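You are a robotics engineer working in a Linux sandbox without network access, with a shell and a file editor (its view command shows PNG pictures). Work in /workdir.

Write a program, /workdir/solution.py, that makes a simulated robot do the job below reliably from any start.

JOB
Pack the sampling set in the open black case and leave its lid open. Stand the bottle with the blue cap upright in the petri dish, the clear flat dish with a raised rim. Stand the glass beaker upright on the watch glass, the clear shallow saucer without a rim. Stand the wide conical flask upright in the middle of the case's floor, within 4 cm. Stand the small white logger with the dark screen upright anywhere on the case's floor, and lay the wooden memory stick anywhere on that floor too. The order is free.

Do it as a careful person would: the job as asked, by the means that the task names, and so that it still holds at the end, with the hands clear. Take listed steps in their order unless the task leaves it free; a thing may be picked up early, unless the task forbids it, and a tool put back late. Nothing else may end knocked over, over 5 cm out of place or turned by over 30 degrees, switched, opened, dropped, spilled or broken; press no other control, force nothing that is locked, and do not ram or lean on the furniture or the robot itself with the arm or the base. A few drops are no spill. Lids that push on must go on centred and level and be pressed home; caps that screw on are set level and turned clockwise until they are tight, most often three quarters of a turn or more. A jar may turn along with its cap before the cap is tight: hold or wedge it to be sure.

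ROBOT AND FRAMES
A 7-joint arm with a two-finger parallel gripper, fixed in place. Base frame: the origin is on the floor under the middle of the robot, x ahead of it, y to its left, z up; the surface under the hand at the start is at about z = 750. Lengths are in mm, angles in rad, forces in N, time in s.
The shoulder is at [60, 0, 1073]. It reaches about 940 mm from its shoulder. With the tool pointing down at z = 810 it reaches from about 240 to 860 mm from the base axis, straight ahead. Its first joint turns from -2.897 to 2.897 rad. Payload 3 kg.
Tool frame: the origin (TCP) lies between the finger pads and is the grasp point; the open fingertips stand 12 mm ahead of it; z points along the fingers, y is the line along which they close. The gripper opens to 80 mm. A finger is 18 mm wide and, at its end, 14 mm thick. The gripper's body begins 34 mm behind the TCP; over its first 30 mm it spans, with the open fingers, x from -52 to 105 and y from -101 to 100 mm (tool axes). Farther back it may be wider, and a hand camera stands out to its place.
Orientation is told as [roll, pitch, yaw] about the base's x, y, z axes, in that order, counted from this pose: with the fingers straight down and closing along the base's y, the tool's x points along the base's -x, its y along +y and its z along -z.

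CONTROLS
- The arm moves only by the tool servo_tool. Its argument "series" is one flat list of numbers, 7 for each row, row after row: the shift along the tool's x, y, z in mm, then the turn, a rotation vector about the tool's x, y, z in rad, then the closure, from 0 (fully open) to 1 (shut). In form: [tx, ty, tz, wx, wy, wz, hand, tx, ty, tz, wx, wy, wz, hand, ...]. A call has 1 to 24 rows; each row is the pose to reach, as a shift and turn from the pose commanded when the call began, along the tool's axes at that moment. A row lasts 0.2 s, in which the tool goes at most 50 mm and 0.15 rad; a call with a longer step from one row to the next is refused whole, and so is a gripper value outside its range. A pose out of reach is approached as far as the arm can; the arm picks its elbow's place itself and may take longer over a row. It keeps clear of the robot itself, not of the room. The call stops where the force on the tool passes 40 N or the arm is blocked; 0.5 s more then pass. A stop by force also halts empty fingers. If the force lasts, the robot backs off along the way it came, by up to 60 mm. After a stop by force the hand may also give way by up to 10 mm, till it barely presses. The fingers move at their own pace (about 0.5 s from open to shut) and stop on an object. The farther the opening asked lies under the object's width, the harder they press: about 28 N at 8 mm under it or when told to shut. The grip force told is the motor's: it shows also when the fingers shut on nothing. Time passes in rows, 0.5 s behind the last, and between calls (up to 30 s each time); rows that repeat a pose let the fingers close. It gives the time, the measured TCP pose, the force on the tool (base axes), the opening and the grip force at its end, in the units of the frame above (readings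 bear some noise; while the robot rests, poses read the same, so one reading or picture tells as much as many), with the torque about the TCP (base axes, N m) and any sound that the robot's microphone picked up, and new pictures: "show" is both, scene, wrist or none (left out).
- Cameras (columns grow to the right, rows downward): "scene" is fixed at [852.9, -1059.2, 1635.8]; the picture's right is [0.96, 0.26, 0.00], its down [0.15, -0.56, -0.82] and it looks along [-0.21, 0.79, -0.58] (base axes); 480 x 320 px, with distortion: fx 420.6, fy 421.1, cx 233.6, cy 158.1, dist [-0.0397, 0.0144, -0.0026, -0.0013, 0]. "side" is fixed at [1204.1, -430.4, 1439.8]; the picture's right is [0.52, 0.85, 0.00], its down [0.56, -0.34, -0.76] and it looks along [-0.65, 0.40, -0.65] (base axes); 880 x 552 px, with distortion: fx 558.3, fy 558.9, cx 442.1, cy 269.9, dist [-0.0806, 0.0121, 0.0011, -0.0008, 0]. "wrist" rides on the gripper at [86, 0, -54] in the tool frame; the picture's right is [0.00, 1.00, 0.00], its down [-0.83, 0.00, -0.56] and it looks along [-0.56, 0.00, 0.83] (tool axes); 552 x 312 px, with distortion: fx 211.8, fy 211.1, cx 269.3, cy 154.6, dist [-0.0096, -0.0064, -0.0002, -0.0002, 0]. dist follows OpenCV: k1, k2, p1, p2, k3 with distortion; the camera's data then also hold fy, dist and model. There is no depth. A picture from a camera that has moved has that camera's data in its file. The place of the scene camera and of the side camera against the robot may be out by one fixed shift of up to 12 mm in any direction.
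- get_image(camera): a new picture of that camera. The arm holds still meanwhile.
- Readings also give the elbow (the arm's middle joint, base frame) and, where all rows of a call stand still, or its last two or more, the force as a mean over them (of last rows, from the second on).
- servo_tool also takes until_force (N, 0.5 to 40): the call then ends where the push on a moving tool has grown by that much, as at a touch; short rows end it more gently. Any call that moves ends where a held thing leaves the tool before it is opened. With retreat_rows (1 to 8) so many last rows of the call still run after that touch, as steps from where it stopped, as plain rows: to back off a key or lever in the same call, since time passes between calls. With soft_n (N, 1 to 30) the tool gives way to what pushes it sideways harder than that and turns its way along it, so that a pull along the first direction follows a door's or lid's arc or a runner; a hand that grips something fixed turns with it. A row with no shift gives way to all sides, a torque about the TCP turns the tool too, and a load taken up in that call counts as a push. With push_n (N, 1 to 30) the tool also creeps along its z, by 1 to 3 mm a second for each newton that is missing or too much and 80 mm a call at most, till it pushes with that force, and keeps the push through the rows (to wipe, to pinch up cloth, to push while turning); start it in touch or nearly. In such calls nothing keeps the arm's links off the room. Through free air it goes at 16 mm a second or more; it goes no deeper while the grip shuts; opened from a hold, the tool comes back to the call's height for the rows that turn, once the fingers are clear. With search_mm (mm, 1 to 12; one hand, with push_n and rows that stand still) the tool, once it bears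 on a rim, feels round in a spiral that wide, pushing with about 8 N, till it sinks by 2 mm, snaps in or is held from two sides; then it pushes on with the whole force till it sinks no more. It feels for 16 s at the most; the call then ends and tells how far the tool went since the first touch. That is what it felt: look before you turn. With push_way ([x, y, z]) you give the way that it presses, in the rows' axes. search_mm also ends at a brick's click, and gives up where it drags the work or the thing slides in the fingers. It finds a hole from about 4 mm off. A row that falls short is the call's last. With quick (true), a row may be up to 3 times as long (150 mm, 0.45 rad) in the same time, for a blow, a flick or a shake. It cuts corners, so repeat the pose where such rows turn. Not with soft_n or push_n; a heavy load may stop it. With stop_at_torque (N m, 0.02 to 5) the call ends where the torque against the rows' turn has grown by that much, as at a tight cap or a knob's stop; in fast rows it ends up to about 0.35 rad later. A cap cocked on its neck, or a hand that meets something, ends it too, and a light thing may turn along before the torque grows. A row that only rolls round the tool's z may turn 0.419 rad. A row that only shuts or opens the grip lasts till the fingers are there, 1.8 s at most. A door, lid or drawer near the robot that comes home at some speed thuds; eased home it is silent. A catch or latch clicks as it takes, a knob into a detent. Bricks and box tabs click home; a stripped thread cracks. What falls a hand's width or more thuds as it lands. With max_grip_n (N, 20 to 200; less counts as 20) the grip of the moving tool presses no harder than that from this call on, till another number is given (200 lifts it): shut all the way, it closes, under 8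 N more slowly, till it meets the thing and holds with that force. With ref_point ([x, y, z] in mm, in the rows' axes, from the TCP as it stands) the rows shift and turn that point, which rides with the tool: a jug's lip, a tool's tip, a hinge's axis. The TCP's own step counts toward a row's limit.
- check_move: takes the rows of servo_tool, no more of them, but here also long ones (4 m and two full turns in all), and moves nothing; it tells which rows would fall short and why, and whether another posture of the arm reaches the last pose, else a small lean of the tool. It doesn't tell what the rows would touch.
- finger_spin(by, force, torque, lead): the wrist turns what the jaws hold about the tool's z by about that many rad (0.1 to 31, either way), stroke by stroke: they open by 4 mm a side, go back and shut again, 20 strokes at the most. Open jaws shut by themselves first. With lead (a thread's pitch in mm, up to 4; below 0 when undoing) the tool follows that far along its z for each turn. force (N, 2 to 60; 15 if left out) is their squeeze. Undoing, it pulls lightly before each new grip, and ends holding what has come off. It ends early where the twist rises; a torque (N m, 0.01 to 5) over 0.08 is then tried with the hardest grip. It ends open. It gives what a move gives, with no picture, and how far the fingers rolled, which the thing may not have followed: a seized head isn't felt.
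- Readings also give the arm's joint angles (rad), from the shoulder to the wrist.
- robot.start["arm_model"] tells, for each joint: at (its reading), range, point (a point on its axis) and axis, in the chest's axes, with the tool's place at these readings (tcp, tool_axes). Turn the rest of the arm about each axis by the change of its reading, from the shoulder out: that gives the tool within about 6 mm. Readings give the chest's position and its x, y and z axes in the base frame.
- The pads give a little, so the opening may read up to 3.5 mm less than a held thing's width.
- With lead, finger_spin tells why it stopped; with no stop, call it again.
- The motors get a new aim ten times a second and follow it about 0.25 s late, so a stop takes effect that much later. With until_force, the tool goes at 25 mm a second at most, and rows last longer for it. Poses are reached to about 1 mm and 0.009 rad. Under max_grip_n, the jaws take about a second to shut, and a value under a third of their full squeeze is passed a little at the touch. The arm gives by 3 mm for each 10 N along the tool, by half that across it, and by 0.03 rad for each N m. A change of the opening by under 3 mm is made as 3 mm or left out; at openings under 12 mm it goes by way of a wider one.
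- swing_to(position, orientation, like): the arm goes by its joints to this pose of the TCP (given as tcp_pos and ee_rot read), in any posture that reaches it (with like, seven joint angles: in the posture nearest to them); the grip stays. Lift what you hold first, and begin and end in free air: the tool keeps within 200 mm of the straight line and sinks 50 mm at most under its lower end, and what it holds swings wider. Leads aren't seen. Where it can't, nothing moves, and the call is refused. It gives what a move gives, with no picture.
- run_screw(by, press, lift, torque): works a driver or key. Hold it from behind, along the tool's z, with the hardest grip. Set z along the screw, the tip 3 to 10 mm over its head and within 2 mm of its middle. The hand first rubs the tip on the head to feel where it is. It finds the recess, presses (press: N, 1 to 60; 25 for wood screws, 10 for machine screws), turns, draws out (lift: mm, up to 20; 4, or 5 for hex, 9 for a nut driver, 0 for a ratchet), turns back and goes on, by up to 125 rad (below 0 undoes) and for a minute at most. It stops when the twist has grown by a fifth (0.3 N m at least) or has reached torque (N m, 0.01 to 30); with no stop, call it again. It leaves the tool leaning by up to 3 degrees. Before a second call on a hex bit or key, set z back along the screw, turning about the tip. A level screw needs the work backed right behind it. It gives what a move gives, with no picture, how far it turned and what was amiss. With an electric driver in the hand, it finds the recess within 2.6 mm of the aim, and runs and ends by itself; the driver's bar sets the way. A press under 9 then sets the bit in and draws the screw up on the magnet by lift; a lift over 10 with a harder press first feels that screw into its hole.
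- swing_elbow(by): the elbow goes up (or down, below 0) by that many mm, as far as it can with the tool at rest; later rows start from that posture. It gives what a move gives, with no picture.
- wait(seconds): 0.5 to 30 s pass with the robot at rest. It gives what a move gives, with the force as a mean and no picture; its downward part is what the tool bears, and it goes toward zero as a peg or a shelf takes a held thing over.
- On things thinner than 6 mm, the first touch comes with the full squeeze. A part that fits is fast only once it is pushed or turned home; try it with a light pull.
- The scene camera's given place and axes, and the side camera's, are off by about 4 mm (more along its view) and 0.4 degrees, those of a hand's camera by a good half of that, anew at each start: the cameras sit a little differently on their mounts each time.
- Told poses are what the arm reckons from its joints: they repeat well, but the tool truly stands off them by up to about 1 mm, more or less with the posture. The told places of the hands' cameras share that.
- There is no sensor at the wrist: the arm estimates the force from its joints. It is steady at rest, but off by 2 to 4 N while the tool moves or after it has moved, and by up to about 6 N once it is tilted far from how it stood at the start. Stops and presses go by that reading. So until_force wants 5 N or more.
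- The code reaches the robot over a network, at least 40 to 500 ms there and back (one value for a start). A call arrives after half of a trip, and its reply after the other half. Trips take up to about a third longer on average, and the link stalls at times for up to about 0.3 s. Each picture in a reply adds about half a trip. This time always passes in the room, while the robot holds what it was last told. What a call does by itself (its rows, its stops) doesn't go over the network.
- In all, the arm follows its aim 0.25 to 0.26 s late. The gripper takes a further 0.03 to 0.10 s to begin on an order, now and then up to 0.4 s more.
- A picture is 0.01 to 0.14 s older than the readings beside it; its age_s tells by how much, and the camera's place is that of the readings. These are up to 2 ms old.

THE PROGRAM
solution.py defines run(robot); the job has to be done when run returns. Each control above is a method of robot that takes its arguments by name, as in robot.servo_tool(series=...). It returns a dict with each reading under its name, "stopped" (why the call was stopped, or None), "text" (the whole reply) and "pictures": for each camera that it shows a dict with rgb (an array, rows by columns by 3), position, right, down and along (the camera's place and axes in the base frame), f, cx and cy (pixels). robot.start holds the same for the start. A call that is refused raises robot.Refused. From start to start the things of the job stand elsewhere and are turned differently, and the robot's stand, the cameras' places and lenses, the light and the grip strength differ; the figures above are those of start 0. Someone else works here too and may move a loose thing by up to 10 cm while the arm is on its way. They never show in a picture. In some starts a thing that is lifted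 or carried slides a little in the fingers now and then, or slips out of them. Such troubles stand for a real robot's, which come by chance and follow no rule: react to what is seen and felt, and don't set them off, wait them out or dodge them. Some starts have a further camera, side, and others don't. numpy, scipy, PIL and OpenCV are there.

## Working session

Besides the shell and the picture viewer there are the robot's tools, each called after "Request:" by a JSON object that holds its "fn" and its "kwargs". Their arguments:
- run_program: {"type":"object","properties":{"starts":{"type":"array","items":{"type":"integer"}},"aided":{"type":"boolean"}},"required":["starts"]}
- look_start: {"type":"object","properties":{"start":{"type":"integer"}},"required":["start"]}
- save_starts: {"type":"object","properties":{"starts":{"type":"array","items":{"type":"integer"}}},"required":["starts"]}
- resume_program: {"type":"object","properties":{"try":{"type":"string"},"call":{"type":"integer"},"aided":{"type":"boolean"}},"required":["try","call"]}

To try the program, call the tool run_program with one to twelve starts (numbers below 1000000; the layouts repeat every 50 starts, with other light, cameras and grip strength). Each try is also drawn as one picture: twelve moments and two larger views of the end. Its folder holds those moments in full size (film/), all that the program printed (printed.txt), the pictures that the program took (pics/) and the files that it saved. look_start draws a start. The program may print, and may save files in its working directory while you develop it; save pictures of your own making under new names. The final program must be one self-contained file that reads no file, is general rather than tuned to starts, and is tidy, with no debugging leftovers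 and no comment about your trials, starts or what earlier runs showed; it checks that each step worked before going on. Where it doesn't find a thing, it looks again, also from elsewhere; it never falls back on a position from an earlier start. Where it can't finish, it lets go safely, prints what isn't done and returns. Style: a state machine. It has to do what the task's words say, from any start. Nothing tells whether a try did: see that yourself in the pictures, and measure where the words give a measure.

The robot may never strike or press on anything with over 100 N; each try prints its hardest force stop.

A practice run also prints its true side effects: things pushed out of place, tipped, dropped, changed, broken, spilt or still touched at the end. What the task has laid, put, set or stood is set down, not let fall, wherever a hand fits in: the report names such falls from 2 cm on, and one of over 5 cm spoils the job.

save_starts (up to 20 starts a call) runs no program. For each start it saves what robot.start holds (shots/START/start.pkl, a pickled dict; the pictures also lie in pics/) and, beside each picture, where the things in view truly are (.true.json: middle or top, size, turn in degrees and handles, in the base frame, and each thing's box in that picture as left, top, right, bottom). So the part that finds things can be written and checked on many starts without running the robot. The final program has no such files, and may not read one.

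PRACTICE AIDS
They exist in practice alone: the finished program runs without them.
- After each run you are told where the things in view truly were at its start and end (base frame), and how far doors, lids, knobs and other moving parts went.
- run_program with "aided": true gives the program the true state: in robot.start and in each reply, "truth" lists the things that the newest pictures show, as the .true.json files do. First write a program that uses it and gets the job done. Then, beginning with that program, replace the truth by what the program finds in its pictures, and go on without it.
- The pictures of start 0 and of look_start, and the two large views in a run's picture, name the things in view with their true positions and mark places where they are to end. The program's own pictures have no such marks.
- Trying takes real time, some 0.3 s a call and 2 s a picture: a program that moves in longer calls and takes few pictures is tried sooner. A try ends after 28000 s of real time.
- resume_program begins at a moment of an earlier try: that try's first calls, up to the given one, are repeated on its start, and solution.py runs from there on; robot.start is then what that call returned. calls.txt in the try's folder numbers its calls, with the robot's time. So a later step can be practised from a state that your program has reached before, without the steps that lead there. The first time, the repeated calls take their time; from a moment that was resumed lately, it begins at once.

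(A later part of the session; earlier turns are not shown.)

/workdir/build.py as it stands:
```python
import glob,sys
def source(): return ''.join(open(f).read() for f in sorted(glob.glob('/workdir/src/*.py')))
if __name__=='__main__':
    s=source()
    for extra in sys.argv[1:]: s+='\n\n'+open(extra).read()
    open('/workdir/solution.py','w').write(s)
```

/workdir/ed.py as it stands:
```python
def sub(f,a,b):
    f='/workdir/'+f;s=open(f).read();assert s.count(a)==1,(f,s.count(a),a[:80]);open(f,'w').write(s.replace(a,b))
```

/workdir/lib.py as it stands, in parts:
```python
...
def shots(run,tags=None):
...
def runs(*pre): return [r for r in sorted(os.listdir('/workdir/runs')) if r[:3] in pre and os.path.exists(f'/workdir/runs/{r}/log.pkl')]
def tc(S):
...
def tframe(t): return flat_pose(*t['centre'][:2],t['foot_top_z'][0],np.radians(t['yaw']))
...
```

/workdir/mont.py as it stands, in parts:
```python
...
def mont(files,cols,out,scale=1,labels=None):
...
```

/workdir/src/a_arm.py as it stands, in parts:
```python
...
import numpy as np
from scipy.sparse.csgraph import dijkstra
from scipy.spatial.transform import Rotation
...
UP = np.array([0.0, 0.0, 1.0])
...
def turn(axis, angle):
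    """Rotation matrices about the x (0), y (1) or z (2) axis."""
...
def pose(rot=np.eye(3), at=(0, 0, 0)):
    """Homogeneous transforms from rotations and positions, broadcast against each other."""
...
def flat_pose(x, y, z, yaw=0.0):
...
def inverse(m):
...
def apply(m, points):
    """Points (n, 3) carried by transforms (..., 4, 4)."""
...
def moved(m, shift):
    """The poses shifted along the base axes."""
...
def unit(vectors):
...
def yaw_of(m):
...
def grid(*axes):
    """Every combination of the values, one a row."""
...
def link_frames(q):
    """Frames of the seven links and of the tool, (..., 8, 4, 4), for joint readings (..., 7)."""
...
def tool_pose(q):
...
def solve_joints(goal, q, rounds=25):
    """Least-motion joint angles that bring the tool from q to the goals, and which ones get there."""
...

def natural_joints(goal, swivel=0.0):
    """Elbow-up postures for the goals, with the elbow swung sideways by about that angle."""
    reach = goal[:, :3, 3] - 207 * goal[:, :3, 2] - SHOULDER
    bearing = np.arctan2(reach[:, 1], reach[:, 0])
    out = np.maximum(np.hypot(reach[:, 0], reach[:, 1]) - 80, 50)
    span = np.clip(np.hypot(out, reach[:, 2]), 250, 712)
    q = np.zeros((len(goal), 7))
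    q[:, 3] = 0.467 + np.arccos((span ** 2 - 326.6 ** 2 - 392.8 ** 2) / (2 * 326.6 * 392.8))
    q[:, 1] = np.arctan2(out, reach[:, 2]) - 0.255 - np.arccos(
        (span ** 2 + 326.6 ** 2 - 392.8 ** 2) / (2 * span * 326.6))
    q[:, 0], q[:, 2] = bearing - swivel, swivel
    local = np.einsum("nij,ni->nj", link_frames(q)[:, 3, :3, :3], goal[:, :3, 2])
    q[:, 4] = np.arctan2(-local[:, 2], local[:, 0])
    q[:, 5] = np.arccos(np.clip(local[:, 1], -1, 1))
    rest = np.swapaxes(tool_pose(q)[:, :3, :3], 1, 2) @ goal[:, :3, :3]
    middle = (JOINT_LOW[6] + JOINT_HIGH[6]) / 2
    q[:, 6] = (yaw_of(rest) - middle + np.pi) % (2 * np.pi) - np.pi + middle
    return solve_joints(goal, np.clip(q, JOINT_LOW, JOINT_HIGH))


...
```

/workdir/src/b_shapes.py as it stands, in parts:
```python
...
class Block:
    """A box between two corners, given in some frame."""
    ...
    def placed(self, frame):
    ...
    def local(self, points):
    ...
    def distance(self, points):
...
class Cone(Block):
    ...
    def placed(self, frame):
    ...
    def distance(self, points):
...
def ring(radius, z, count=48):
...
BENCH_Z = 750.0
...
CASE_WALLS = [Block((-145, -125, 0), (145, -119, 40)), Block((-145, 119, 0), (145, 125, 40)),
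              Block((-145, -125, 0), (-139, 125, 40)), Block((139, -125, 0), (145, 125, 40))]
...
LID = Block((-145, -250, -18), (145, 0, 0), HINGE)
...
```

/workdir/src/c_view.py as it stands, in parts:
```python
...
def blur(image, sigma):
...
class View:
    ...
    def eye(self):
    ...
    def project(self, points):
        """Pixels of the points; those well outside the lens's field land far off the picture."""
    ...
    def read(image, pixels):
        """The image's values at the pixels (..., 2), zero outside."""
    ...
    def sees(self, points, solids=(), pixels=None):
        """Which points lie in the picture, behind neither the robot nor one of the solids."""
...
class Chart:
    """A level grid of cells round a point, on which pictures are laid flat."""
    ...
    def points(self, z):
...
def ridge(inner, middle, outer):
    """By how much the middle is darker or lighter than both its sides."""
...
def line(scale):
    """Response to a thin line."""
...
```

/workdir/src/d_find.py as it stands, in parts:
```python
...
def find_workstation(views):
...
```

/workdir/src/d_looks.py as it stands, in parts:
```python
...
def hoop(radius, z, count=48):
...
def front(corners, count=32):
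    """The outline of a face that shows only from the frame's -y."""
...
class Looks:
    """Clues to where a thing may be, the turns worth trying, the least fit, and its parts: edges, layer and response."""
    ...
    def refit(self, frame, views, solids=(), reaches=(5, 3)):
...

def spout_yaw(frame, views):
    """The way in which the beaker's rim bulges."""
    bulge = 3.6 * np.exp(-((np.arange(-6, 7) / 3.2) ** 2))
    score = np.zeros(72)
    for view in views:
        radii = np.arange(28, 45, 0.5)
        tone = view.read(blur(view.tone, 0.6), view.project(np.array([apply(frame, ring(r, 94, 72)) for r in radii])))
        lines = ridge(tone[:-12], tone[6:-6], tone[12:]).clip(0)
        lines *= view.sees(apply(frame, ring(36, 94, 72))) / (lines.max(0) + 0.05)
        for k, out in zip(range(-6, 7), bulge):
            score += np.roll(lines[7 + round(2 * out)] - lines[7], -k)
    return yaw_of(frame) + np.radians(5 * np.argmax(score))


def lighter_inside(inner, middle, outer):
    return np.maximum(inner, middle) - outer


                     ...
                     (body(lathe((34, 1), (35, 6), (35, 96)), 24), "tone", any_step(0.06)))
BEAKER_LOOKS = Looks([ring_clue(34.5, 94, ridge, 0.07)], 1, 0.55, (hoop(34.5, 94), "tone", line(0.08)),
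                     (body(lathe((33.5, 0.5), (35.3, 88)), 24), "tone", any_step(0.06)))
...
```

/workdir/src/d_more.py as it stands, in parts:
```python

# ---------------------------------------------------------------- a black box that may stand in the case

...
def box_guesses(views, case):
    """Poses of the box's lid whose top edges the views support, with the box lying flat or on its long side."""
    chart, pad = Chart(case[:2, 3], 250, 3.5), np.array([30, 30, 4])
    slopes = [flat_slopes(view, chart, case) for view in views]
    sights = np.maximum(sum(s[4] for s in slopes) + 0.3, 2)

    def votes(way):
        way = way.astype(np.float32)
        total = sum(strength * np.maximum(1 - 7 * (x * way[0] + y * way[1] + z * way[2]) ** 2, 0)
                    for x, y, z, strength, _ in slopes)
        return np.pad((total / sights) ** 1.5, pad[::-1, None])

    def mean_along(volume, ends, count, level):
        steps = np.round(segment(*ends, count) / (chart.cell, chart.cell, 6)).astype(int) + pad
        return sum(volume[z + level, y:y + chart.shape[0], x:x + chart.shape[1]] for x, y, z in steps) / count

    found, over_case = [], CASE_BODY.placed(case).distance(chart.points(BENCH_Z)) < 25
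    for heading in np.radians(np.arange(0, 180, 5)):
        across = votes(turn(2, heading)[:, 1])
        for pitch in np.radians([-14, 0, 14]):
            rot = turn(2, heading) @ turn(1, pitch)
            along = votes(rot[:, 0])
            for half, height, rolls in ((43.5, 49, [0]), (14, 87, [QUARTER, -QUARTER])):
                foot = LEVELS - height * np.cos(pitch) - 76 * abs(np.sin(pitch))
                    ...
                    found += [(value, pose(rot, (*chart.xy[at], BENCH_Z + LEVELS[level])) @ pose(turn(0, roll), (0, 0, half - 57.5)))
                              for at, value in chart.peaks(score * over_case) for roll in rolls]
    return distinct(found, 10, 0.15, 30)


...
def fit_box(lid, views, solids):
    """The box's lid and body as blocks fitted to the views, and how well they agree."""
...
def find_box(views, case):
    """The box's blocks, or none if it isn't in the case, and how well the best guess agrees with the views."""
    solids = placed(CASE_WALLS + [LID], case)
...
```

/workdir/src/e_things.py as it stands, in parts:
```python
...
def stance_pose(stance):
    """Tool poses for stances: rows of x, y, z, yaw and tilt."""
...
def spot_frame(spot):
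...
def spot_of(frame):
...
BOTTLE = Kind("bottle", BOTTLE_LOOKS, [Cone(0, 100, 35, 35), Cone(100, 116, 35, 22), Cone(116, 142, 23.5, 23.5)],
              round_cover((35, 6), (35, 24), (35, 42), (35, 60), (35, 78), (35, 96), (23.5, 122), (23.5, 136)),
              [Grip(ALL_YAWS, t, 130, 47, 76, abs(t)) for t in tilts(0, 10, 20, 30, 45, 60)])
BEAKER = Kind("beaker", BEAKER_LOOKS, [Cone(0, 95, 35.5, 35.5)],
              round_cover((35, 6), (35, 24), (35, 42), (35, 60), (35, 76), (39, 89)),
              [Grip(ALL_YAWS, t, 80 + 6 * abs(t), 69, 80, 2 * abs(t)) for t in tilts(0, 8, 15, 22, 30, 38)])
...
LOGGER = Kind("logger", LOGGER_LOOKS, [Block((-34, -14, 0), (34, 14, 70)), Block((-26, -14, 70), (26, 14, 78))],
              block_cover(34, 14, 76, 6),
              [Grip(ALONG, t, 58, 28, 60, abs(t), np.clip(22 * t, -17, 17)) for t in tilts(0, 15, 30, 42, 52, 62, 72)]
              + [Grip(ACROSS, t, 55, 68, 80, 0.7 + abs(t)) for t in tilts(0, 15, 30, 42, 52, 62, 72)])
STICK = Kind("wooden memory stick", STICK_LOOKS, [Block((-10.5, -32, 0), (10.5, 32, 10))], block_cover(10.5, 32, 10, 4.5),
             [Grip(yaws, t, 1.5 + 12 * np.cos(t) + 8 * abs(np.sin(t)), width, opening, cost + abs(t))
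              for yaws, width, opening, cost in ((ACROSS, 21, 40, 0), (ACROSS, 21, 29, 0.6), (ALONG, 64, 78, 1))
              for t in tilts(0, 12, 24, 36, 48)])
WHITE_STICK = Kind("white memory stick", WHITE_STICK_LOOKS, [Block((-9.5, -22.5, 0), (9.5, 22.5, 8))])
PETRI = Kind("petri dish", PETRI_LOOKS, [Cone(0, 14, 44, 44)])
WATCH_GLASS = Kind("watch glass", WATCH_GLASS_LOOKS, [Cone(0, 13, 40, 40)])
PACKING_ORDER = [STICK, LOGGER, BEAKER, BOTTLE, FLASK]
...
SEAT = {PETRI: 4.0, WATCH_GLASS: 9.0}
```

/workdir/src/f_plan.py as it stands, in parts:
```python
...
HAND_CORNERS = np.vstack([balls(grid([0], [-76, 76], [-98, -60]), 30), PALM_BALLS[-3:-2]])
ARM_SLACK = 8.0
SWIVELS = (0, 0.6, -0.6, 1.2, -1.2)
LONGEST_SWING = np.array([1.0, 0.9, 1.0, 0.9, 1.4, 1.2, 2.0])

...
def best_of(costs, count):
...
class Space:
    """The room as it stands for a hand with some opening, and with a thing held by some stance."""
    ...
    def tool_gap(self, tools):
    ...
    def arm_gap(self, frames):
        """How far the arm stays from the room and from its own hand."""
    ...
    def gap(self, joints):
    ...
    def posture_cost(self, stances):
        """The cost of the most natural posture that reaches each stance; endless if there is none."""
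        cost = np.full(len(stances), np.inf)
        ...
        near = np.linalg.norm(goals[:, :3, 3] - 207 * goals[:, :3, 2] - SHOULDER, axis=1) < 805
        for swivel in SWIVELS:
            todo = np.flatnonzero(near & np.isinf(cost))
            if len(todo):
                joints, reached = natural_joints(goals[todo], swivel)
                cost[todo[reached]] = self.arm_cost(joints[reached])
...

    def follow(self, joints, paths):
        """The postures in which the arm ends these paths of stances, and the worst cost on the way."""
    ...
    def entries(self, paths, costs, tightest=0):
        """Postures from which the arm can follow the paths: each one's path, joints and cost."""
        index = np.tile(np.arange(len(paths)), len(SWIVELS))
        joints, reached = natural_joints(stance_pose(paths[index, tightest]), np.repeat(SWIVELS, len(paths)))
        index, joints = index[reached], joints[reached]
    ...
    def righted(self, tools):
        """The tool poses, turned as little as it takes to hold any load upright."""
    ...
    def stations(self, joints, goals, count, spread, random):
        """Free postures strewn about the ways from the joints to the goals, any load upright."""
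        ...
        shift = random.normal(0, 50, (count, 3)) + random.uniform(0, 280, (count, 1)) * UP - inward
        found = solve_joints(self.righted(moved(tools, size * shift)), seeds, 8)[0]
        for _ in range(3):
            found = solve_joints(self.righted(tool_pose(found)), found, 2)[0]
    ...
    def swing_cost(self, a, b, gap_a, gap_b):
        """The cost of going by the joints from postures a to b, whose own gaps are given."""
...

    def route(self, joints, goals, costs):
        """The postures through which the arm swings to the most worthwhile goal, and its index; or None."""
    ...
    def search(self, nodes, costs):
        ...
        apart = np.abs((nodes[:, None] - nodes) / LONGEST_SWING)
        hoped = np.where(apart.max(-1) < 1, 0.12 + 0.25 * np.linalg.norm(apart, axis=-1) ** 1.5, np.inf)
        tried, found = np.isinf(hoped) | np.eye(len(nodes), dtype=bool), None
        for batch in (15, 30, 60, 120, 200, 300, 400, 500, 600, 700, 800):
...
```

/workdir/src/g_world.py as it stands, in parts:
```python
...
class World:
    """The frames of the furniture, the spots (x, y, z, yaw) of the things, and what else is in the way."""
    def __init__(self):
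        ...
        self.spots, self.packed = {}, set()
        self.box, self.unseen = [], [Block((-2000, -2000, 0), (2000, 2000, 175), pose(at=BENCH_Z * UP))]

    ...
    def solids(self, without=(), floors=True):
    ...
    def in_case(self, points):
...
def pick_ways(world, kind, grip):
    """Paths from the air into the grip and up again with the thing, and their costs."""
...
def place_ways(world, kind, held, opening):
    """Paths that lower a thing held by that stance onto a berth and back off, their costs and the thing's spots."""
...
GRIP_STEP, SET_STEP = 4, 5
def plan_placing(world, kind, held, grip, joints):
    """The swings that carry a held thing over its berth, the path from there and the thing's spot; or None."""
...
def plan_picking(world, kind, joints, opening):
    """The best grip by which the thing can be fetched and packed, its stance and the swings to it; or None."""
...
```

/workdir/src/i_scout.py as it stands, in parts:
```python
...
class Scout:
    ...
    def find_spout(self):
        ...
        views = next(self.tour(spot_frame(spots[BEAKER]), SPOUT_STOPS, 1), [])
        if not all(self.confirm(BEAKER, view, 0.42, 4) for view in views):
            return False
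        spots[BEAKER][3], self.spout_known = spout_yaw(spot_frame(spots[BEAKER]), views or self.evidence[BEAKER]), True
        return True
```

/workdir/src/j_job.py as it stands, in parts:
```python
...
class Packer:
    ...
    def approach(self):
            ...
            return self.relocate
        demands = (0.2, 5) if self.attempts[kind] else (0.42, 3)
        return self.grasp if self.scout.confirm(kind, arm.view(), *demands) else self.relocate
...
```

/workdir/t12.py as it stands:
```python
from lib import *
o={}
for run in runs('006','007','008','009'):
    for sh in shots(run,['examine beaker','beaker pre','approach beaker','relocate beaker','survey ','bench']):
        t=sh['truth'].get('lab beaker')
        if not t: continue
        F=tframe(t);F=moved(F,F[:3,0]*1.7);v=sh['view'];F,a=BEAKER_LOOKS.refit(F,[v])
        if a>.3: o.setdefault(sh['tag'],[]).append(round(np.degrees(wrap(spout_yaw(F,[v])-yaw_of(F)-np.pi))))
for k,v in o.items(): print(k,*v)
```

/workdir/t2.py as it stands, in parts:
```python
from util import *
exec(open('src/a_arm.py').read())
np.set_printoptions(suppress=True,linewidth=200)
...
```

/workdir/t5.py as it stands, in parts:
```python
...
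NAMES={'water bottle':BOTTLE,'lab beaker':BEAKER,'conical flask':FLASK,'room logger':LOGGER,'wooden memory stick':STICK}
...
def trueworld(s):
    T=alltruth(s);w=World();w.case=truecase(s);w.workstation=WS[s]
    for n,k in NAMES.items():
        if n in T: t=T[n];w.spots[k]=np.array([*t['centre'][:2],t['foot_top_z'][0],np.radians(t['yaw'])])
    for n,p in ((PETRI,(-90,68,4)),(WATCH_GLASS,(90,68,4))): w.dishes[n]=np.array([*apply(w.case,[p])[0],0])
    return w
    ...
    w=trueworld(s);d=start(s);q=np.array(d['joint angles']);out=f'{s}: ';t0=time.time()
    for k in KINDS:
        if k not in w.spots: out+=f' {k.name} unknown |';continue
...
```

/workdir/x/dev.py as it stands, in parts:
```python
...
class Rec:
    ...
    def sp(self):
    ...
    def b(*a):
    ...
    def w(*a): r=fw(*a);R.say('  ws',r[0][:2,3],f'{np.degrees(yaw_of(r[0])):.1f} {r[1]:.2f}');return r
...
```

View /workdir/v/a.png

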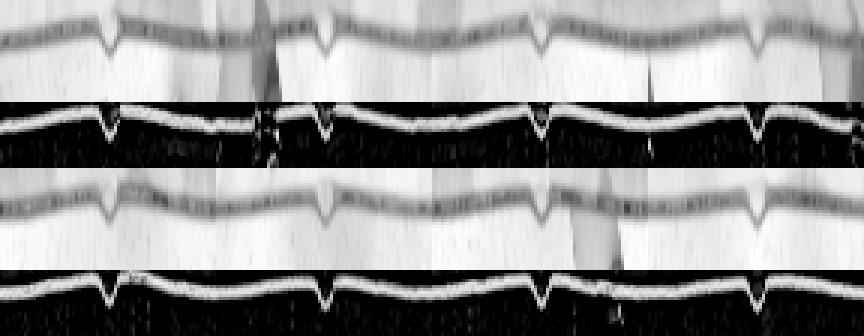

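```bash
cd /workdir && python - <<'E'
s=open('src/d_looks.py').read()
a=s.index('def spout_yaw');b=s.index('def lighter_inside')
s=s[:a]+'''def spout_yaw(frame, views):
    """The way in which the beaker's rim bulges."""
    score, steps = np.zeros(72), np.arange(72)
    for view in views:
        circles = np.array([apply(frame, ring(radius, 94, 72)) for radius in np.arange(28, 45, 0.5)])
        tone = view.read(blur(view.tone, 0.6), view.project(circles))
        lines = ridge(tone[:-12], tone[6:-6], tone[12:]).clip(0) * view.sees(circles[16])
        rim = median_filter(lines[:11].argmax(0), 15, mode="wrap")
        for k, bulge in ((-2, 3), (-1, 6), (0, 8), (1, 6), (2, 3)):
            score += np.roll((lines[rim + bulge, steps] - lines[rim, steps]) / (lines.max(0) + 0.05), k)
    return yaw_of(frame) + np.radians(5 * np.argmax(score))


'''+s[b:]
open('src/d_looks.py','w').write(s)
from ed import sub
sub('src/a_arm.py','from scipy.sparse','from scipy.ndimage import median_filter\nfrom scipy.sparse')
E
python t12.py; cat > t14.py <<'E'
from lib import *
D={}
for run in runs('006','007','008','009'):
    for sh in shots(run,['examine beaker','beaker pre','approach beaker','relocate beaker','check beaker','beaker left']):
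        t=sh['truth'].get('lab beaker')
        if t: F=tframe(t);D.setdefault(sh['tag'].replace('beaker pre','approach beaker').replace('beaker left','check beaker'),[]).append((moved(F,F[:3,0]*1.7),sh['view']))
for r,z in ((34.5,94),(34.1,94),(33.7,94),(34.1,93),(33.7,93),(34.1,95)):
    L=Looks([],1,0,(hoop(r,z),"tone",line(0.08)),BEAKER_LOOKS.parts[1]);o=f'{r} {z}'
    for k,v in D.items():
        R=[(np.linalg.norm((f-F)[:2,3]),a) for F,vw in v for f,a in [L.refit(F,[vw])]];R=np.array(R);o+=f' | {k[:4]} e{np.median(R[:,0]):.2f} {np.percentile(R[:,0],90):.2f} a{np.median(R[:,1]):.2f} {np.percentile(R[:,1],10):.2f}'
    print(o)
E
python t14.py
```

```text
bench 130 85 0 0 -5 145 0 10 0 -140 0 -180 -5 -180 80 0 0 -105 -5 -5
beaker pre 0 175 -5 0 0 0 -140 0 -5 100 -5 -175
survey  -10 -125 5 -35 -45 0 -5 -15 5 0 -160 -5 0 60 0 0 80 -5 -75 0 0 0 0 0 -5 65 -5 70 0 -180 0 -5 0 0 -180 5 0 120 0 0 5 95 -180
approach beaker 0 50 0 0 5 0 0 65 0 45 0 -10
examine beaker -10 -10 25 0 0 0 0 0 0 0 0 0 0 0 0 0 0 0 0 0
relocate beaker 0 0 0 -5 0 0 0 0 5 0 0 0 0 0 0 0 0 -5 0 0 0 0 0 10
34.5 94 | appr e0.67 0.99 a0.52 0.39 | chec e1.14 1.92 a0.42 0.38 | exam e0.99 1.62 a0.44 0.41 | relo e0.53 0.80 a0.74 0.68
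34.1 94 | appr e0.98 1.34 a0.49 0.40 | chec e1.18 2.16 a0.41 0.36 | exam e0.57 1.12 a0.52 0.46 | relo e0.49 0.77 a0.75 0.70
33.7 94 | appr e1.28 1.72 a0.46 0.39 | chec e1.11 2.20 a0.40 0.33 | exam e0.55 0.88 a0.65 0.59 | relo e0.49 0.94 a0.73 0.67
34.1 93 | appr e0.55 1.15 a0.47 0.40 | chec e1.23 2.08 a0.38 0.34 | exam e0.44 0.90 a0.62 0.56 | relo e0.49 1.10 a0.75 0.70
33.7 93 | appr e0.73 1.83 a0.45 0.35 | chec e1.16 2.16 a0.38 0.33 | exam e0.56 0.81 a0.67 0.58 | relo e0.44 1.23 a0.72 0.63
34.1 95 | appr e1.72 2.23 a0.50 0.40 | chec e1.38 2.21 a0.42 0.36 | exam e0.76 1.42 a0.46 0.42 | relo e0.60 1.10 a0.73 0.66
```

```bash
cd /workdir && python - <<'E'
from ed import sub
sub('src/d_looks.py','(hoop(34.5, 94), "tone"','(hoop(34.1, 93.3), "tone"')
sub('src/i_scout.py','views or self.evidence[BEAKER]','self.evidence[BEAKER]')
sub('src/i_scout.py','view, 0.42, 4)','view, 0.3, 4)')
sub('src/j_job.py','(0.42, 3)','(0.3, 4)')
f='src/f_plan.py'
sub(f,'''        found = solve_joints(self.righted(moved(tools, size * shift)), seeds, 8)[0]
''','''        ends = np.tile(np.vstack([joints, goals]), (3, 1))
        rises = np.repeat([60, 110, 170], len(ends) // 3)[:, None] * UP
        tools = np.vstack([moved(tools, size * shift), moved(tool_pose(ends), rises)])
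        found = solve_joints(self.righted(tools), np.vstack([seeds, ends]), 8)[0]
''')
sub(f,'''    def route(self''','''    def skimming(self, nodes):
        """For each pair of postures, the cost of travelling low over the bench between them."""
        tools = tool_pose(nodes)
        low = SAFE_LEVEL - (apply(tools, self.cover[:, :3])[..., 2] - self.cover[:, 3]).min(1)
        depth = np.mean([np.maximum(share * low[:, None] + (1 - share) * low, 0) for share in (0.1, 0.3, 0.5, 0.7, 0.9)], 0)
        return depth * np.linalg.norm(tools[:, None, :2, 3] - tools[:, :2, 3], axis=-1) / 4000

    def route(self''')
sub(f,'0.25 * np.linalg.norm(apart, axis=-1) ** 1.5, np.inf)','0.25 * np.linalg.norm(apart, axis=-1) ** 1.5, np.inf)\n        hoped += self.skimming(nodes)')
sub(f,'ARM_SLACK = 8.0\n','ARM_SLACK = 8.0\nSAFE_LEVEL = BENCH_Z + 175\n')
sub('src/g_world.py','[Block((-2000, -2000, 0), (2000, 2000, 175), pose(at=BENCH_Z * UP))]','[Block((-2000, -2000, BENCH_Z), (2000, 2000, SAFE_LEVEL))]')
f='src/d_more.py'
sub(f,'Chart(case[:2, 3], 250, 3.5)','Chart(case[:2, 3], 330, 3.5)')
sub(f,'.distance(chart.points(BENCH_Z)) < 25','.distance(chart.points(BENCH_Z)) < 120')
sub(f,'over_case = [],','near_case = [],');sub(f,'score * over_case','score * near_case')
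sub(f,'may stand in the case','may stand in or by the case');sub(f,"if it isn't in the case","if it isn't about the case")
E
cat >> lib.py <<'E'
KN={k.name:k for k in PACKING_ORDER+[WHITE_STICK,PETRI,WATCH_GLASS]}
def lworld(run,tag=None,i=-1):
    "World as the program knew it when it entered a state"
    W=pickle.load(open(f'/workdir/runs/{run}/worlds.pkl','rb'));d=[x for x in W if tag is None or x['tag'].startswith(tag)][i];w=World()
    w.workstation,w.case,w.spots,w.packed,w.unseen=d['ws'],d['case'],{KN[k]:v for k,v in d['spots'].items()},{KN[k] for k in d['packed']},[]
    w.box=[Block(-h,h,f) for h,f in d['box']];return w,d
E
cat > t15.py <<'E'
from lib import *
for run in runs(*sys.argv[1:]):
    S=[s for s in shots(run,['survey ','case']) if s['cam']=='wrist'];C=tc(S) if run<'008' else lworld(run)[0].case
    V=[s['view'] for s in S if np.linalg.norm(s['view'].eye[:2]-C[:2,3])<260][-4:];t0=time.time()
    so=placed(CASE_WALLS+[LID],C);F=sorted((fit_box(l,V,so) for _,l in box_guesses(V,C)),key=lambda f:-f[1]);b,a=F[0]
    T=shots(run)[-1]['all'];t=[s['truth']['black box lid'] for s in S if 'black box lid' in s['truth']]
    print(run[4:],len(V),f'{a:.2f}',apply(inverse(C),b[0].frame[None,:3,3])[0].round(),t and (apply(inverse(C),[t[0]['centre']])[0].round(),t[0]['tilt']),f'{time.time()-t0:.0f}s',flush=True)
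E
export OMP_NUM_THREADS=1 OPENBLAS_NUM_THREADS=1; python t15.py 007 > /tmp/a & python t15.py 008 009 > /tmp/b; wait; cat /tmp/a /tmp/b
```

```text
start50 3 0.80 [95.  3. 53.] (array([94.,  3., 54.]), 83) 4s
start52 3 0.81 [ 54. -53.  38.] (array([ 53., -54.,  39.]), 0) 4s
start55 3 0.65 [  60. -100.   47.] (array([ 59., -98.,  48.]), 90) 4s
start57 3 0.79 [-61.  78.  66.] (array([-60.,  79.,  67.]), 86) 3s
start67 3 0.77 [ 63. -48.  37.] (array([ 64., -47.,  39.]), 0) 3s
start68 3 0.84 [118.  -2.  50.] (array([119.,  -4.,  52.]), 90) 4s
start75 3 0.76 [ 59. -72.  65.] (array([ 59., -72.,  65.]), 87) 4s
start79 3 0.64 [ 78. -74.  68.] (array([ 78., -74.,  67.]), 87) 4s
start85 3 0.79 [-143. -122.   83.] (array([-143., -120.,   84.]), 90) 4s
start86 3 0.75 [ 60. -46.  36.] (array([ 60., -46.,  39.]), 0) 4s
start108 4 0.51 [-164. -221.   49.] (array([-48., 165.,  43.]), 90) 4s
start101 4 0.81 [ 134. -173.   43.] (array([ 134., -174.,   44.]), 90) 4s
start103 4 0.40 [-218.   96.   86.] (array([-49., 165.,  43.]), 90) 4s
start104 4 0.45 [-167.  -25.   48.] (array([-49., 164.,  43.]), 90) 4s
start109 4 0.39 [-131. -186.   55.] (array([-48., 164.,  43.]), 90) 4s
start113 4 0.54 [-175. -206.   57.] (array([-48., 165.,  43.]), 90) 5s
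start114 4 0.33 [-256.   10.   57.] (array([-104.,  201.,   44.]), 89) 4s
start115 4 0.59 [-231.   49.   51.] (array([-231.,   50.,   32.]), 166) 4s
start119 4 0.79 [ 212. -111.   63.] (array([ 212., -111.,   65.]), 90) 4s
```

```bash
cd /workdir && cat > dbg.py <<'E'
from lib import *
def why(w,kind,joints,opening=80):
    space=Space(w.solids(without=[kind]),opening)
    for grip in kind.grips:
        paths,cost=pick_ways(w,kind,grip);keep=best_of(cost,24);total=cost[keep]+space.posture_cost(paths[keep,GRIP_STEP])
        o=f'w{grip.width}/{grip.opening} t{np.degrees(grip.stances[0,4]):.0f}: hand {len(keep)} post {np.isfinite(total).sum()}'
        if np.isfinite(total).any():
            keep=keep[best_of(total,14)];idx,post,c=space.entries(paths[keep],cost[keep],GRIP_STEP);o+=f' entries {len(idx)}'
            ways,pl,_=place_ways(w,kind,grip.stances[keep][0],grip.opening);o+=f' | ways {len(pl)} entries {len(space.entries(ways[:8],pl[:8],SET_STEP)[2])}'
            if len(idx) and len(pl):
                r=Space(w.solids(),opening).route(joints,post,c);o+=f' route {bool(r)}'
                if r:
                    k=r[1];o+=f' onward {bool(plan_placing(w,kind,grip.stances[keep][idx[k]],grip,space.follow(post[k],paths[keep][idx[k],None])[0][0]))}'
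        if len(keep): print(o)
if __name__=='__main__':
    w,d=lworld(sys.argv[1],sys.argv[2],int(sys.argv[4]) if len(sys.argv)>4 else -1);print({k.name:v for k,v in w.spots.items()});why(w,[k for k in PACKING_ORDER if sys.argv[3] in k.name][0],d['joints'])
E
python dbg.py 009_start101 choose bottle -2
```

```text
{'bottle': array([398.19,  89.34, 750.  ,   0.  ]), 'beaker': array([522.68, 156.91, 763.  ,   1.14]), 'flask': array([ 499.84, -181.17,  750.  ,    0.  ]), 'logger': array([657.29,  -3.16, 754.  ,   0.88]), 'wooden memory stick': array([641.9 , 155.66, 754.  ,   1.41]), 'white memory stick': array([423.76, 670.21, 846.  ,   0.35]), 'watch glass': array([524.33, 155.94, 754.  ,   0.  ]), 'petri dish': array([542.1 , -24.29, 754.  ,   0.  ])}
w47/76 t-60: hand 6 post 3 entries 0 | ways 5 entries 20
w47/76 t-45: hand 6 post 4 entries 1 | ways 7 entries 27 route True onward False
w47/76 t-30: hand 4 post 3 entries 3 | ways 6 entries 24 route True onward False
w47/76 t-20: hand 4 post 4 entries 0 | ways 4 entries 17
w47/76 t60: hand 6 post 3 entries 0 | ways 8 entries 39
```

```bash
cd /workdir && cat > t16.py <<'E'
from lib import *
w,d=lworld('009_start101','choose',-2);kind=BOTTLE;joints=d['joints']
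space=Space(w.solids(without=[kind]),80)
for grip in kind.grips[1:3]:
    paths,cost=pick_ways(w,kind,grip);keep=best_of(cost,24);idx,post,c=space.entries(paths[keep],cost[keep],GRIP_STEP)
    for k in range(len(idx)):
        held=grip.stances[keep][idx[k]];q=space.follow(post[k],paths[keep][idx[k],None])[0][0];sp=Space(w.solids(without=[kind]),grip.width,kind,held)
        F=link_frames(q);print('yaw',np.degrees(held[3:]),'q',q,'gaps',sp.arm_gap(F[None]),sp.tool_gap(F[None,7]))
        ways,pl,_=place_ways(w,kind,held,grip.opening);i,P,cs=sp.entries(ways,pl,SET_STEP);print(' goals',len(P));print(P[:3],sp.gap(P[:3]))
        N=sp.stations(q,P[:8],500,1.6,np.random.default_rng(0));print(' stations',len(N),np.sort(np.abs((N-q)/LONGEST_SWING).max(1))[:5])
E
python t16.py
```

```text
yaw [345. -45.] q [-0.67 -0.47  1.05  2.84 -2.35  0.11 -3.24] gaps [40.] [25.]
 goals 27
[[-0.14  0.44  0.    1.75  0.21  1.71 -2.9 ]
 [-0.7   0.54  0.65  1.75 -0.01  1.69 -2.7 ]
 [-1.02  0.77  1.08  1.74 -0.25  1.72 -2.48]] [23.26 23.26 23.26]
 stations 240 [0.1  0.12 0.14 0.16 0.18]
yaw [345. -30.] q [-0.95 -0.45  1.14  2.74 -2.2  -0.2  -3.53] gaps [29.86] [18.76]
 goals 24
[[-0.02  0.29  0.    1.94 -0.06  1.43 -3.24]
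 [-0.62  0.35  0.65  1.94 -0.23  1.46 -3.09]
 [-1.01  0.57  1.11  1.92 -0.46  1.54 -2.9 ]] [23.26 23.26 23.26]
 stations 301 [0.07 0.14 0.17 0.2  0.2 ]
yaw [345. -30.] q [-0.95 -0.45  1.14  2.74 -2.2  -0.2  -3.53] gaps [29.86] [18.76]
 goals 24
[[-0.02  0.29  0.    1.94 -0.06  1.43 -3.24]
 [-0.62  0.35  0.65  1.94 -0.23  1.46 -3.09]
 [-1.01  0.57  1.11  1.92 -0.46  1.54 -2.9 ]] [23.26 23.26 23.26]
 stations 301 [0.07 0.14 0.17 0.2  0.2 ]
yaw [  0. -30.] q [-0.57 -0.23  0.75  2.71 -2.58 -0.09 -3.48] gaps [25.86] [20.17]
 goals 24
[[-0.02  0.29  0.    1.94 -0.06  1.43 -3.24]
 [-0.62  0.35  0.65  1.94 -0.23  1.46 -3.09]
 [-1.01  0.57  1.11  1.92 -0.46  1.54 -2.9 ]] [23.01 23.01 23.01]
 stations 288 [0.12 0.17 0.19 0.2  0.22]
```

```bash
cd /workdir && python - <<'E'
from ed import sub
f='src/a_arm.py'
sub(f,'''    q[:, 4] = np.arctan2(-local[:, 2], local[:, 0])
    q[:, 5] = np.arccos(np.clip(local[:, 1], -1, 1))
''','''    bend = np.where((local[:, 0] < 0) & (local[:, 1] > 0.8), -1, 1)
    q[:, 4] = np.arctan2(-bend * local[:, 2], bend * local[:, 0])
    q[:, 5] = bend * np.arccos(np.clip(local[:, 1], -1, 1))
''')
sub('t5.py',"w.dishes[n]=np.array([*apply(w.case,[p])[0],0])","w.spots[n]=np.array([*apply(w.case,[p])[0],0])")
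sub('t5.py',"w=World();","w=World();w.unseen=[];")
sub('t5.py',"in KINDS","in PACKING_ORDER")
E
python dbg.py 009_start101 choose bottle -2 | tail -5; export OMP_NUM_THREADS=1 OPENBLAS_NUM_THREADS=1; python t5.py $(seq 0 2 49) > /tmp/a & python t5.py $(seq 1 2 49) > /tmp/b; wait; grep -h FAIL /tmp/a /tmp/b; cat /tmp/a /tmp/b | awk '{s+=$(NF-1)} END {print s/NR, NR}'
```

```text
w47/76 t-60: hand 6 post 3 entries 0 | ways 5 entries 20
w47/76 t-45: hand 6 post 4 entries 1 | ways 7 entries 27 route True onward False
w47/76 t-30: hand 4 post 1 entries 0 | ways 6 entries 24
w47/76 t-20: hand 4 post 4 entries 0 | ways 4 entries 17
w47/76 t60: hand 6 post 3 entries 0 | ways 8 entries 39
47:  woo w64 t-24 c3.8 n2,4 | logger FAIL | beaker FAIL | bot w47 t-20 c1.7 n4,3 | fla w33 t0 c1.5 n1,3 | 3 s
6.2 50
```

```bash
cd /workdir && python - <<'E'
from ed import sub
f='src/a_arm.py'
sub(f,'''def natural_joints(goal, swivel=0.0):
    """Elbow-up postures for the goals, with the elbow swung sideways by about that angle."""''','''def natural_joints(goal, swivel=0.0, bend=1.0):
    """Elbow-up postures for the goals, the elbow swung sideways by about that angle, the wrist bent that way."""''')
sub(f,'''    bend = np.where((local[:, 0] < 0) & (local[:, 1] > 0.8), -1, 1)
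''','')
f='src/f_plan.py'
sub(f,'SWIVELS = (0, 0.6, -0.6, 1.2, -1.2)','POSTURE_SEEDS = np.vstack([grid([0, 0.6, -0.6, 1.2, -1.2], [1]), grid([0, 0.7, -0.7], [-1])])')
sub(f,'for swivel in SWIVELS:','for seed in POSTURE_SEEDS:')
sub(f,'natural_joints(goals[todo], swivel)','natural_joints(goals[todo], *seed)')
sub(f,'''        index = np.tile(np.arange(len(paths)), len(SWIVELS))
        joints, reached = natural_joints(stance_pose(paths[index, tightest]), np.repeat(SWIVELS, len(paths)))''','''        index = np.tile(np.arange(len(paths)), len(POSTURE_SEEDS))
        joints, reached = natural_joints(stance_pose(paths[index, tightest]), *np.repeat(POSTURE_SEEDS, len(paths), 0).T)''')
E
python dbg.py 009_start101 choose bottle -2 | tail -5
cat > t17.py <<'E'
from dbg import *
from t5 import NAMES
def recworld(run):
    S=shots(run,['start','case','bench','pc']);T=S[-1]['all'];w=World();w.unseen=[];w.case=tc(S);V=[s['view'] for s in S if s['cam']=='wrist'];w.workstation=find_workstation(V)[0]
    for n,k in {**NAMES,'petri dish':PETRI,'watch glass':WATCH_GLASS}.items(): w.spots[k]=spot_of(tframe(T[n]))
    for k in SEAT: w.spots[k][2]=754
    w.box=find_box(V[-3:],w.case)[0];return w,S[-1]['joints']
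if __name__=='__main__':
  for run in runs('007'):
    w,q=recworld(run);pickle.dump((w.workstation,w.case,{k.name:v for k,v in w.spots.items()},[(b.half,b.frame) for b in w.box],q),open(f'/tmp/w{run[-2:]}.pkl','wb'));out=run[-2:]
    for k in PACKING_ORDER:
        p=plan_picking(w,k,q,80)
        if p is None: out+=f' {k.name} FAIL |';continue
        grip,held,swings,total,(sw2,way,spot)=p
        out+=f' {k.name[:3]} w{grip.width} t{np.degrees(held[4]):.0f} c{total:.1f} |'
        q=Space([],80).follow(sw2[-1],way[None])[0][0];w.spots[k]=spot;w.packed.add(k)
    print(out,flush=True)
E
python t17.py
```

```text
w47/76 t-60: hand 6 post 3 entries 0 | ways 5 entries 20
w47/76 t-45: hand 6 post 4 entries 1 | ways 7 entries 27 route True onward False
w47/76 t-30: hand 4 post 3 entries 3 | ways 6 entries 24 route True onward False
w47/76 t-20: hand 4 post 4 entries 0 | ways 4 entries 17
w47/76 t60: hand 6 post 3 entries 0 | ways 8 entries 39
50 woo w21 t0 c2.0 | log w28 t30 c2.9 | beaker FAIL | bot w47 t-20 c1.6 | fla w33 t0 c1.6 |
52 woo w21 t-12 c2.6 | log w68 t-52 c4.2 | bea w69 t38 c3.3 | bot w47 t60 c2.7 | flask FAIL |
55 woo w21 t-24 c4.5 | log w28 t-30 c3.0 | bea w69 t38 c3.2 | bot w47 t-20 c2.1 | fla w33 t15 c2.0 |
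57 woo w21 t0 c2.0 | log w68 t15 c2.8 | bea w69 t-15 c2.2 | bottle FAIL | fla w33 t15 c2.5 |
67 woo w21 t12 c2.6 | log w28 t-30 c3.0 | bea w69 t-30 c2.7 | bot w47 t-20 c2.5 | flask FAIL |
68 woo w21 t0 c2.1 | log w68 t-42 c4.2 | beaker FAIL | bot w47 t-30 c1.7 | fla w33 t0 c1.6 |
75 woo w21 t-24 c4.9 | log w68 t52 c5.4 | bea w69 t38 c3.1 | bot w47 t-30 c2.0 | fla w33 t-15 c2.7 |
79 woo w21 t12 c3.0 | log w68 t-15 c3.6 | bea w69 t38 c3.4 | bot w47 t-30 c2.1 | fla w33 t15 c2.2 |
85 woo w21 t12 c2.3 | log w68 t62 c4.3 | bea w69 t-22 c2.5 | bot w47 t-20 c2.2 | fla w33 t30 c2.3 |
86 woo w21 t12 c2.4 | log w28 t-15 c2.8 | bea w69 t-30 c2.8 | bot w47 t-30 c2.8 | flask FAIL |
```

```bash
cd /workdir && cat > t16.py <<'E'
from lib import *
w,d=lworld('009_start101','choose',-2);kind=BOTTLE;joints=d['joints']
space=Space(w.solids(without=[kind]),80)
for grip in kind.grips[1:3]:
    paths,cost=pick_ways(w,kind,grip);keep=best_of(cost,24);idx,post,c=space.entries(paths[keep],cost[keep],GRIP_STEP)
    for k in range(len(idx))[-1:]:
        held=grip.stances[keep][idx[k]];q=space.follow(post[k],paths[keep][idx[k],None])[0][0];sp=Space(w.solids(without=[kind]),grip.width,kind,held)
        ways,pl,_=place_ways(w,kind,held,grip.opening);i,P,cs=sp.entries(ways,pl,SET_STEP);print('q',q,'goals',len(P),P[:,6].min(),P[:,6].max())
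        N=np.vstack([q,P,sp.stations(q,P[:8],900,1.6,np.random.default_rng(0))]);g=sp.gap(N);ap=np.abs((N[:,None]-N)/LONGEST_SWING).max(-1)
        seen={0};front=[0]
        while front and len(seen)<150:
            a=front.pop();c=[j for j in np.argsort(ap[a])[:25] if j not in seen and ap[a,j]<1]
            if not c: continue
            ok=np.isfinite(sp.swing_cost(N[[a]*len(c)],N[c],g[[a]*len(c)],g[c]));new=list(np.array(c)[ok]);seen|=set(new);front+=new
        R=N[list(seen)];print(len(N),'reached',len(seen),'goal' ,any(0<j<=len(P) for j in seen));print(R.min(0),R.max(0));T=tool_pose(R)[:,:3,3];print(T.min(0),T.max(0))
E
python t16.py
```

```text
q [-0.67 -0.47  1.05  2.84 -2.35  0.11 -3.24] goals 27 -3.545641386721267 -2.3477387083072325
438 reached 58 goal False
[-0.81 -1.18  0.09  2.58 -2.75 -0.48 -3.55] [ 0.24 -0.42  1.27  2.96 -2.18  0.21 -2.6 ]
[ 247.56 -111.59  905.  ] [ 398.47  261.21 1085.56]
q [-0.57 -0.23  0.75  2.71 -2.58 -0.09 -3.48] goals 24 -3.4625426491575397 -2.3916374809158207
515 reached 50 goal False
[-1.16 -0.8   0.18  2.57 -2.75 -0.48 -3.55] [ 0.36 -0.23  1.05  2.95 -2.16 -0.09 -2.95]
[253.19 -76.69 903.19] [ 398.19  219.22 1028.67]
```

```bash
cd /workdir && cat > drw.py <<'E'
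from lib import *
def load(n):
    ws,case,spots,box,q=pickle.load(open(f'/tmp/w{n}.pkl','rb'));w=World();w.unseen=[];w.workstation,w.case=ws,case;w.spots={KN[k]:v for k,v in spots.items()};w.box=[Block(-h,h,f) for h,f in box];return w,q
def draw(w,extra=(),s=1.0):
    im=np.full((int(330*s),int(380*s),3),255,np.uint8);P=lambda p:np.round((w.in_case(p)[:,:2]*(1,-1)+(190,165))*s).astype(np.int32)
    def blk(b,c): cv2.polylines(im,[cv2.convexHull(P(apply(b.frame,grid(*[[-h,h] for h in b.half]))))],True,c,1)
    for b in placed(CASE_WALLS,w.case): blk(b,(0,0,0))
    for b in w.box: blk(b,(0,0,255))
    for b in extra: blk(b,(0,160,0))
    for k,sp in w.spots.items():
        if k in(STICK,LOGGER): blk(k.solids[0].placed(spot_frame(sp)),(0,120,200))
        else: cv2.circle(im,tuple(map(int,P(sp[None,:3])[0])),int(k.radius*s),(255,0,0),1)
    cv2.circle(im,tuple(map(int,P(w.case[None,:3,3])[0])),int(40*s),(180,180,180),1)
    d=unit(w.in_case(np.array([[0,0,750.]]))[0,:2]*(1,-1));cv2.arrowedLine(im,tuple(map(int,((190,165)+d*140)*s)),tuple(map(int,((190,165)+d*162)*s)),(200,0,200),2)
    return im
if __name__=='__main__':
    ims=[];lab=[]
    for n in (50,68,57,52,67,86):
        w,q=load(n);ims.append(draw(w));lab.append(str(n));L=inverse(w.case)@w.box[0].frame
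        c=apply(L,grid(*[[-h,h] for h in w.box[0].half]));b=w.in_case(apply(w.box[1].frame,grid(*[[-h,h] for h in w.box[1].half])))
        print(n,'x',L[:3,0],'z',L[:3,2],'lid z',c[:,2].min().round(),c[:,2].max().round(),'body z',b[:,2].min().round(),b[:,2].max().round(),'r',np.hypot(*w.case[:2,3]).round())
    mont(ims,3,'v/a.png',1,lab)
E
python drw.py
```

```text
50 x [0.06 1.   0.06] z [ 0.99 -0.06  0.12] lid z 4.0 102.0 body z 4.0 98.0 r 730.0
68 x [0.08 1.   0.06] z [ 1.   -0.08 -0.  ] lid z 2.0 98.0 body z 3.0 95.0 r 680.0
57 x [-0.97 -0.06  0.23] z [-0.05  1.    0.05] lid z 5.0 127.0 body z 8.0 121.0 r 657.0
52 x [ 1.   -0.08  0.  ] z [-0.  0.  1.] lid z 23.0 52.0 body z 1.0 47.0 r 630.0
67 x [1.   0.03 0.  ] z [-0.    0.01  1.  ] lid z 23.0 52.0 body z -1.0 46.0 r 658.0
86 x [ 0.99 -0.1   0.  ] z [-0.  0.  1.] lid z 22.0 50.0 body z -2.0 45.0 r 648.0
```

View /workdir/v/a.png

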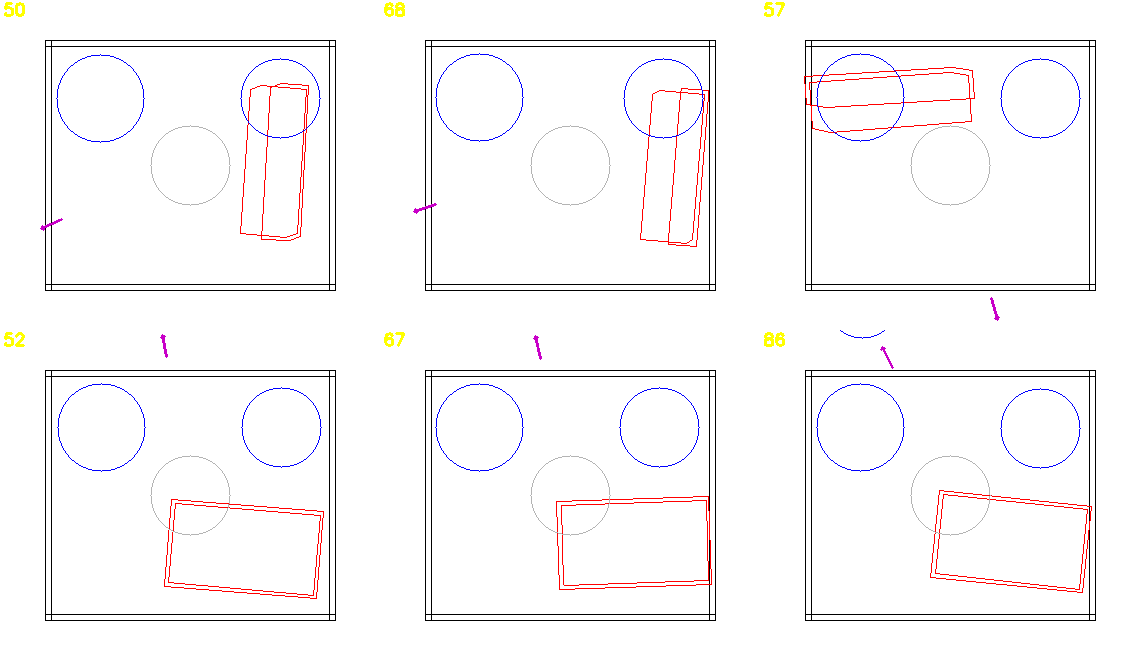

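```bash
cd /workdir && cat > t18.py <<'E'
from drw import *
ims=[];lab=[]
for n in (50,68,57,52,67,86):
    w,q=load(n);L=inverse(w.case)@w.box[0].frame@pose(at=(0,0,-12));side=abs(L[2,2])<.5
    half=np.array([76,27]) if side else np.array([76,43.5]);yaw=np.arctan2(L[1,0],L[0,0]);c=L[:2,3]
    for lim,rot in ((46,26),(48.5,28.5)):
        G=grid(np.arange(-48,49,2),np.arange(-48,49,2),np.radians(np.linspace(-rot,rot,15)));R=turn(2,yaw+G[:,2])[:,:2,:2];C=c+G[:,:2]
        pts=np.array([[0,0,26],[0,0,-26.]])@L[:3,:3].T;disp=np.linalg.norm((pts@np.swapaxes(turn(2,G[:,2]),1,2)-pts)[...,:2]+G[:,None,:2],axis=-1).max(1)
        ext=np.abs(R)@half;ok=(np.abs(C)+ext<(137,117)).all(1)&(disp<lim);G,R,C=G[ok],R[ok],C[ok]
        dist=lambda p:np.linalg.norm(np.maximum(np.abs(np.einsum('nji,nkj->nki',R,p[None]-C[:,None]))-half,0),axis=-1)
        D=w.in_case(np.array([w.spots[PETRI][:3],w.spots[WATCH_GLASS][:3]]))[:,:2];fl=grid(np.arange(-32,33,4),np.arange(-32,33,4));fl=fl[(np.hypot(*fl.T)<34)&(np.linalg.norm(fl[:,None]-D,axis=-1).min(1)>88)]
        m=np.column_stack([dist(D)-(44,40),dist(fl).max(1)-42]);k=np.argmax(m.min(1).clip(-99,8)-.01*np.hypot(*G[:,:2].T)-abs(G[:,2]))
        print(n,lim,G[k,:2],np.degrees(G[k,2]).round(),m[k])
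    ims.append(draw(w,[Block((*-half,0),(*half,9),w.case@flat_pose(*C[k],0,yaw+G[k,2]))]));lab.append(n)
mont(ims,3,'v/a.png',1,lab)
E
python t18.py
```

```text
50 46 [-38. -10.] 26.0 [37.69  2.49  2.65]
50 48.5 [-40.  -2.] 29.0 [32.42  3.    2.97]
68 46 [  0. -38.] 7.0 [125.62  -8.9   67.67]
68 48.5 [-46.  -8.] 29.0 [53.47 -6.   14.97]
57 46 [ 16. -40.] 26.0 [-12.21  21.47   8.4 ]
57 48.5 [ 14. -44.] 29.0 [-9.09 24.12  7.51]
52 46 [ -2. -12.] 0.0 [64.46 52.36  8.05]
52 48.5 [ -2. -12.] 0.0 [64.46 52.36  8.05]
67 46 [ -4. -12.] 0.0 [69.01 43.58  8.35]
67 48.5 [ -4. -12.] 0.0 [69.01 43.58  8.35]
86 46 [ -2. -18.] 4.0 [69.69 49.17  8.92]
86 48.5 [ -2. -18.] 4.0 [69.86 49.    9.26]
```

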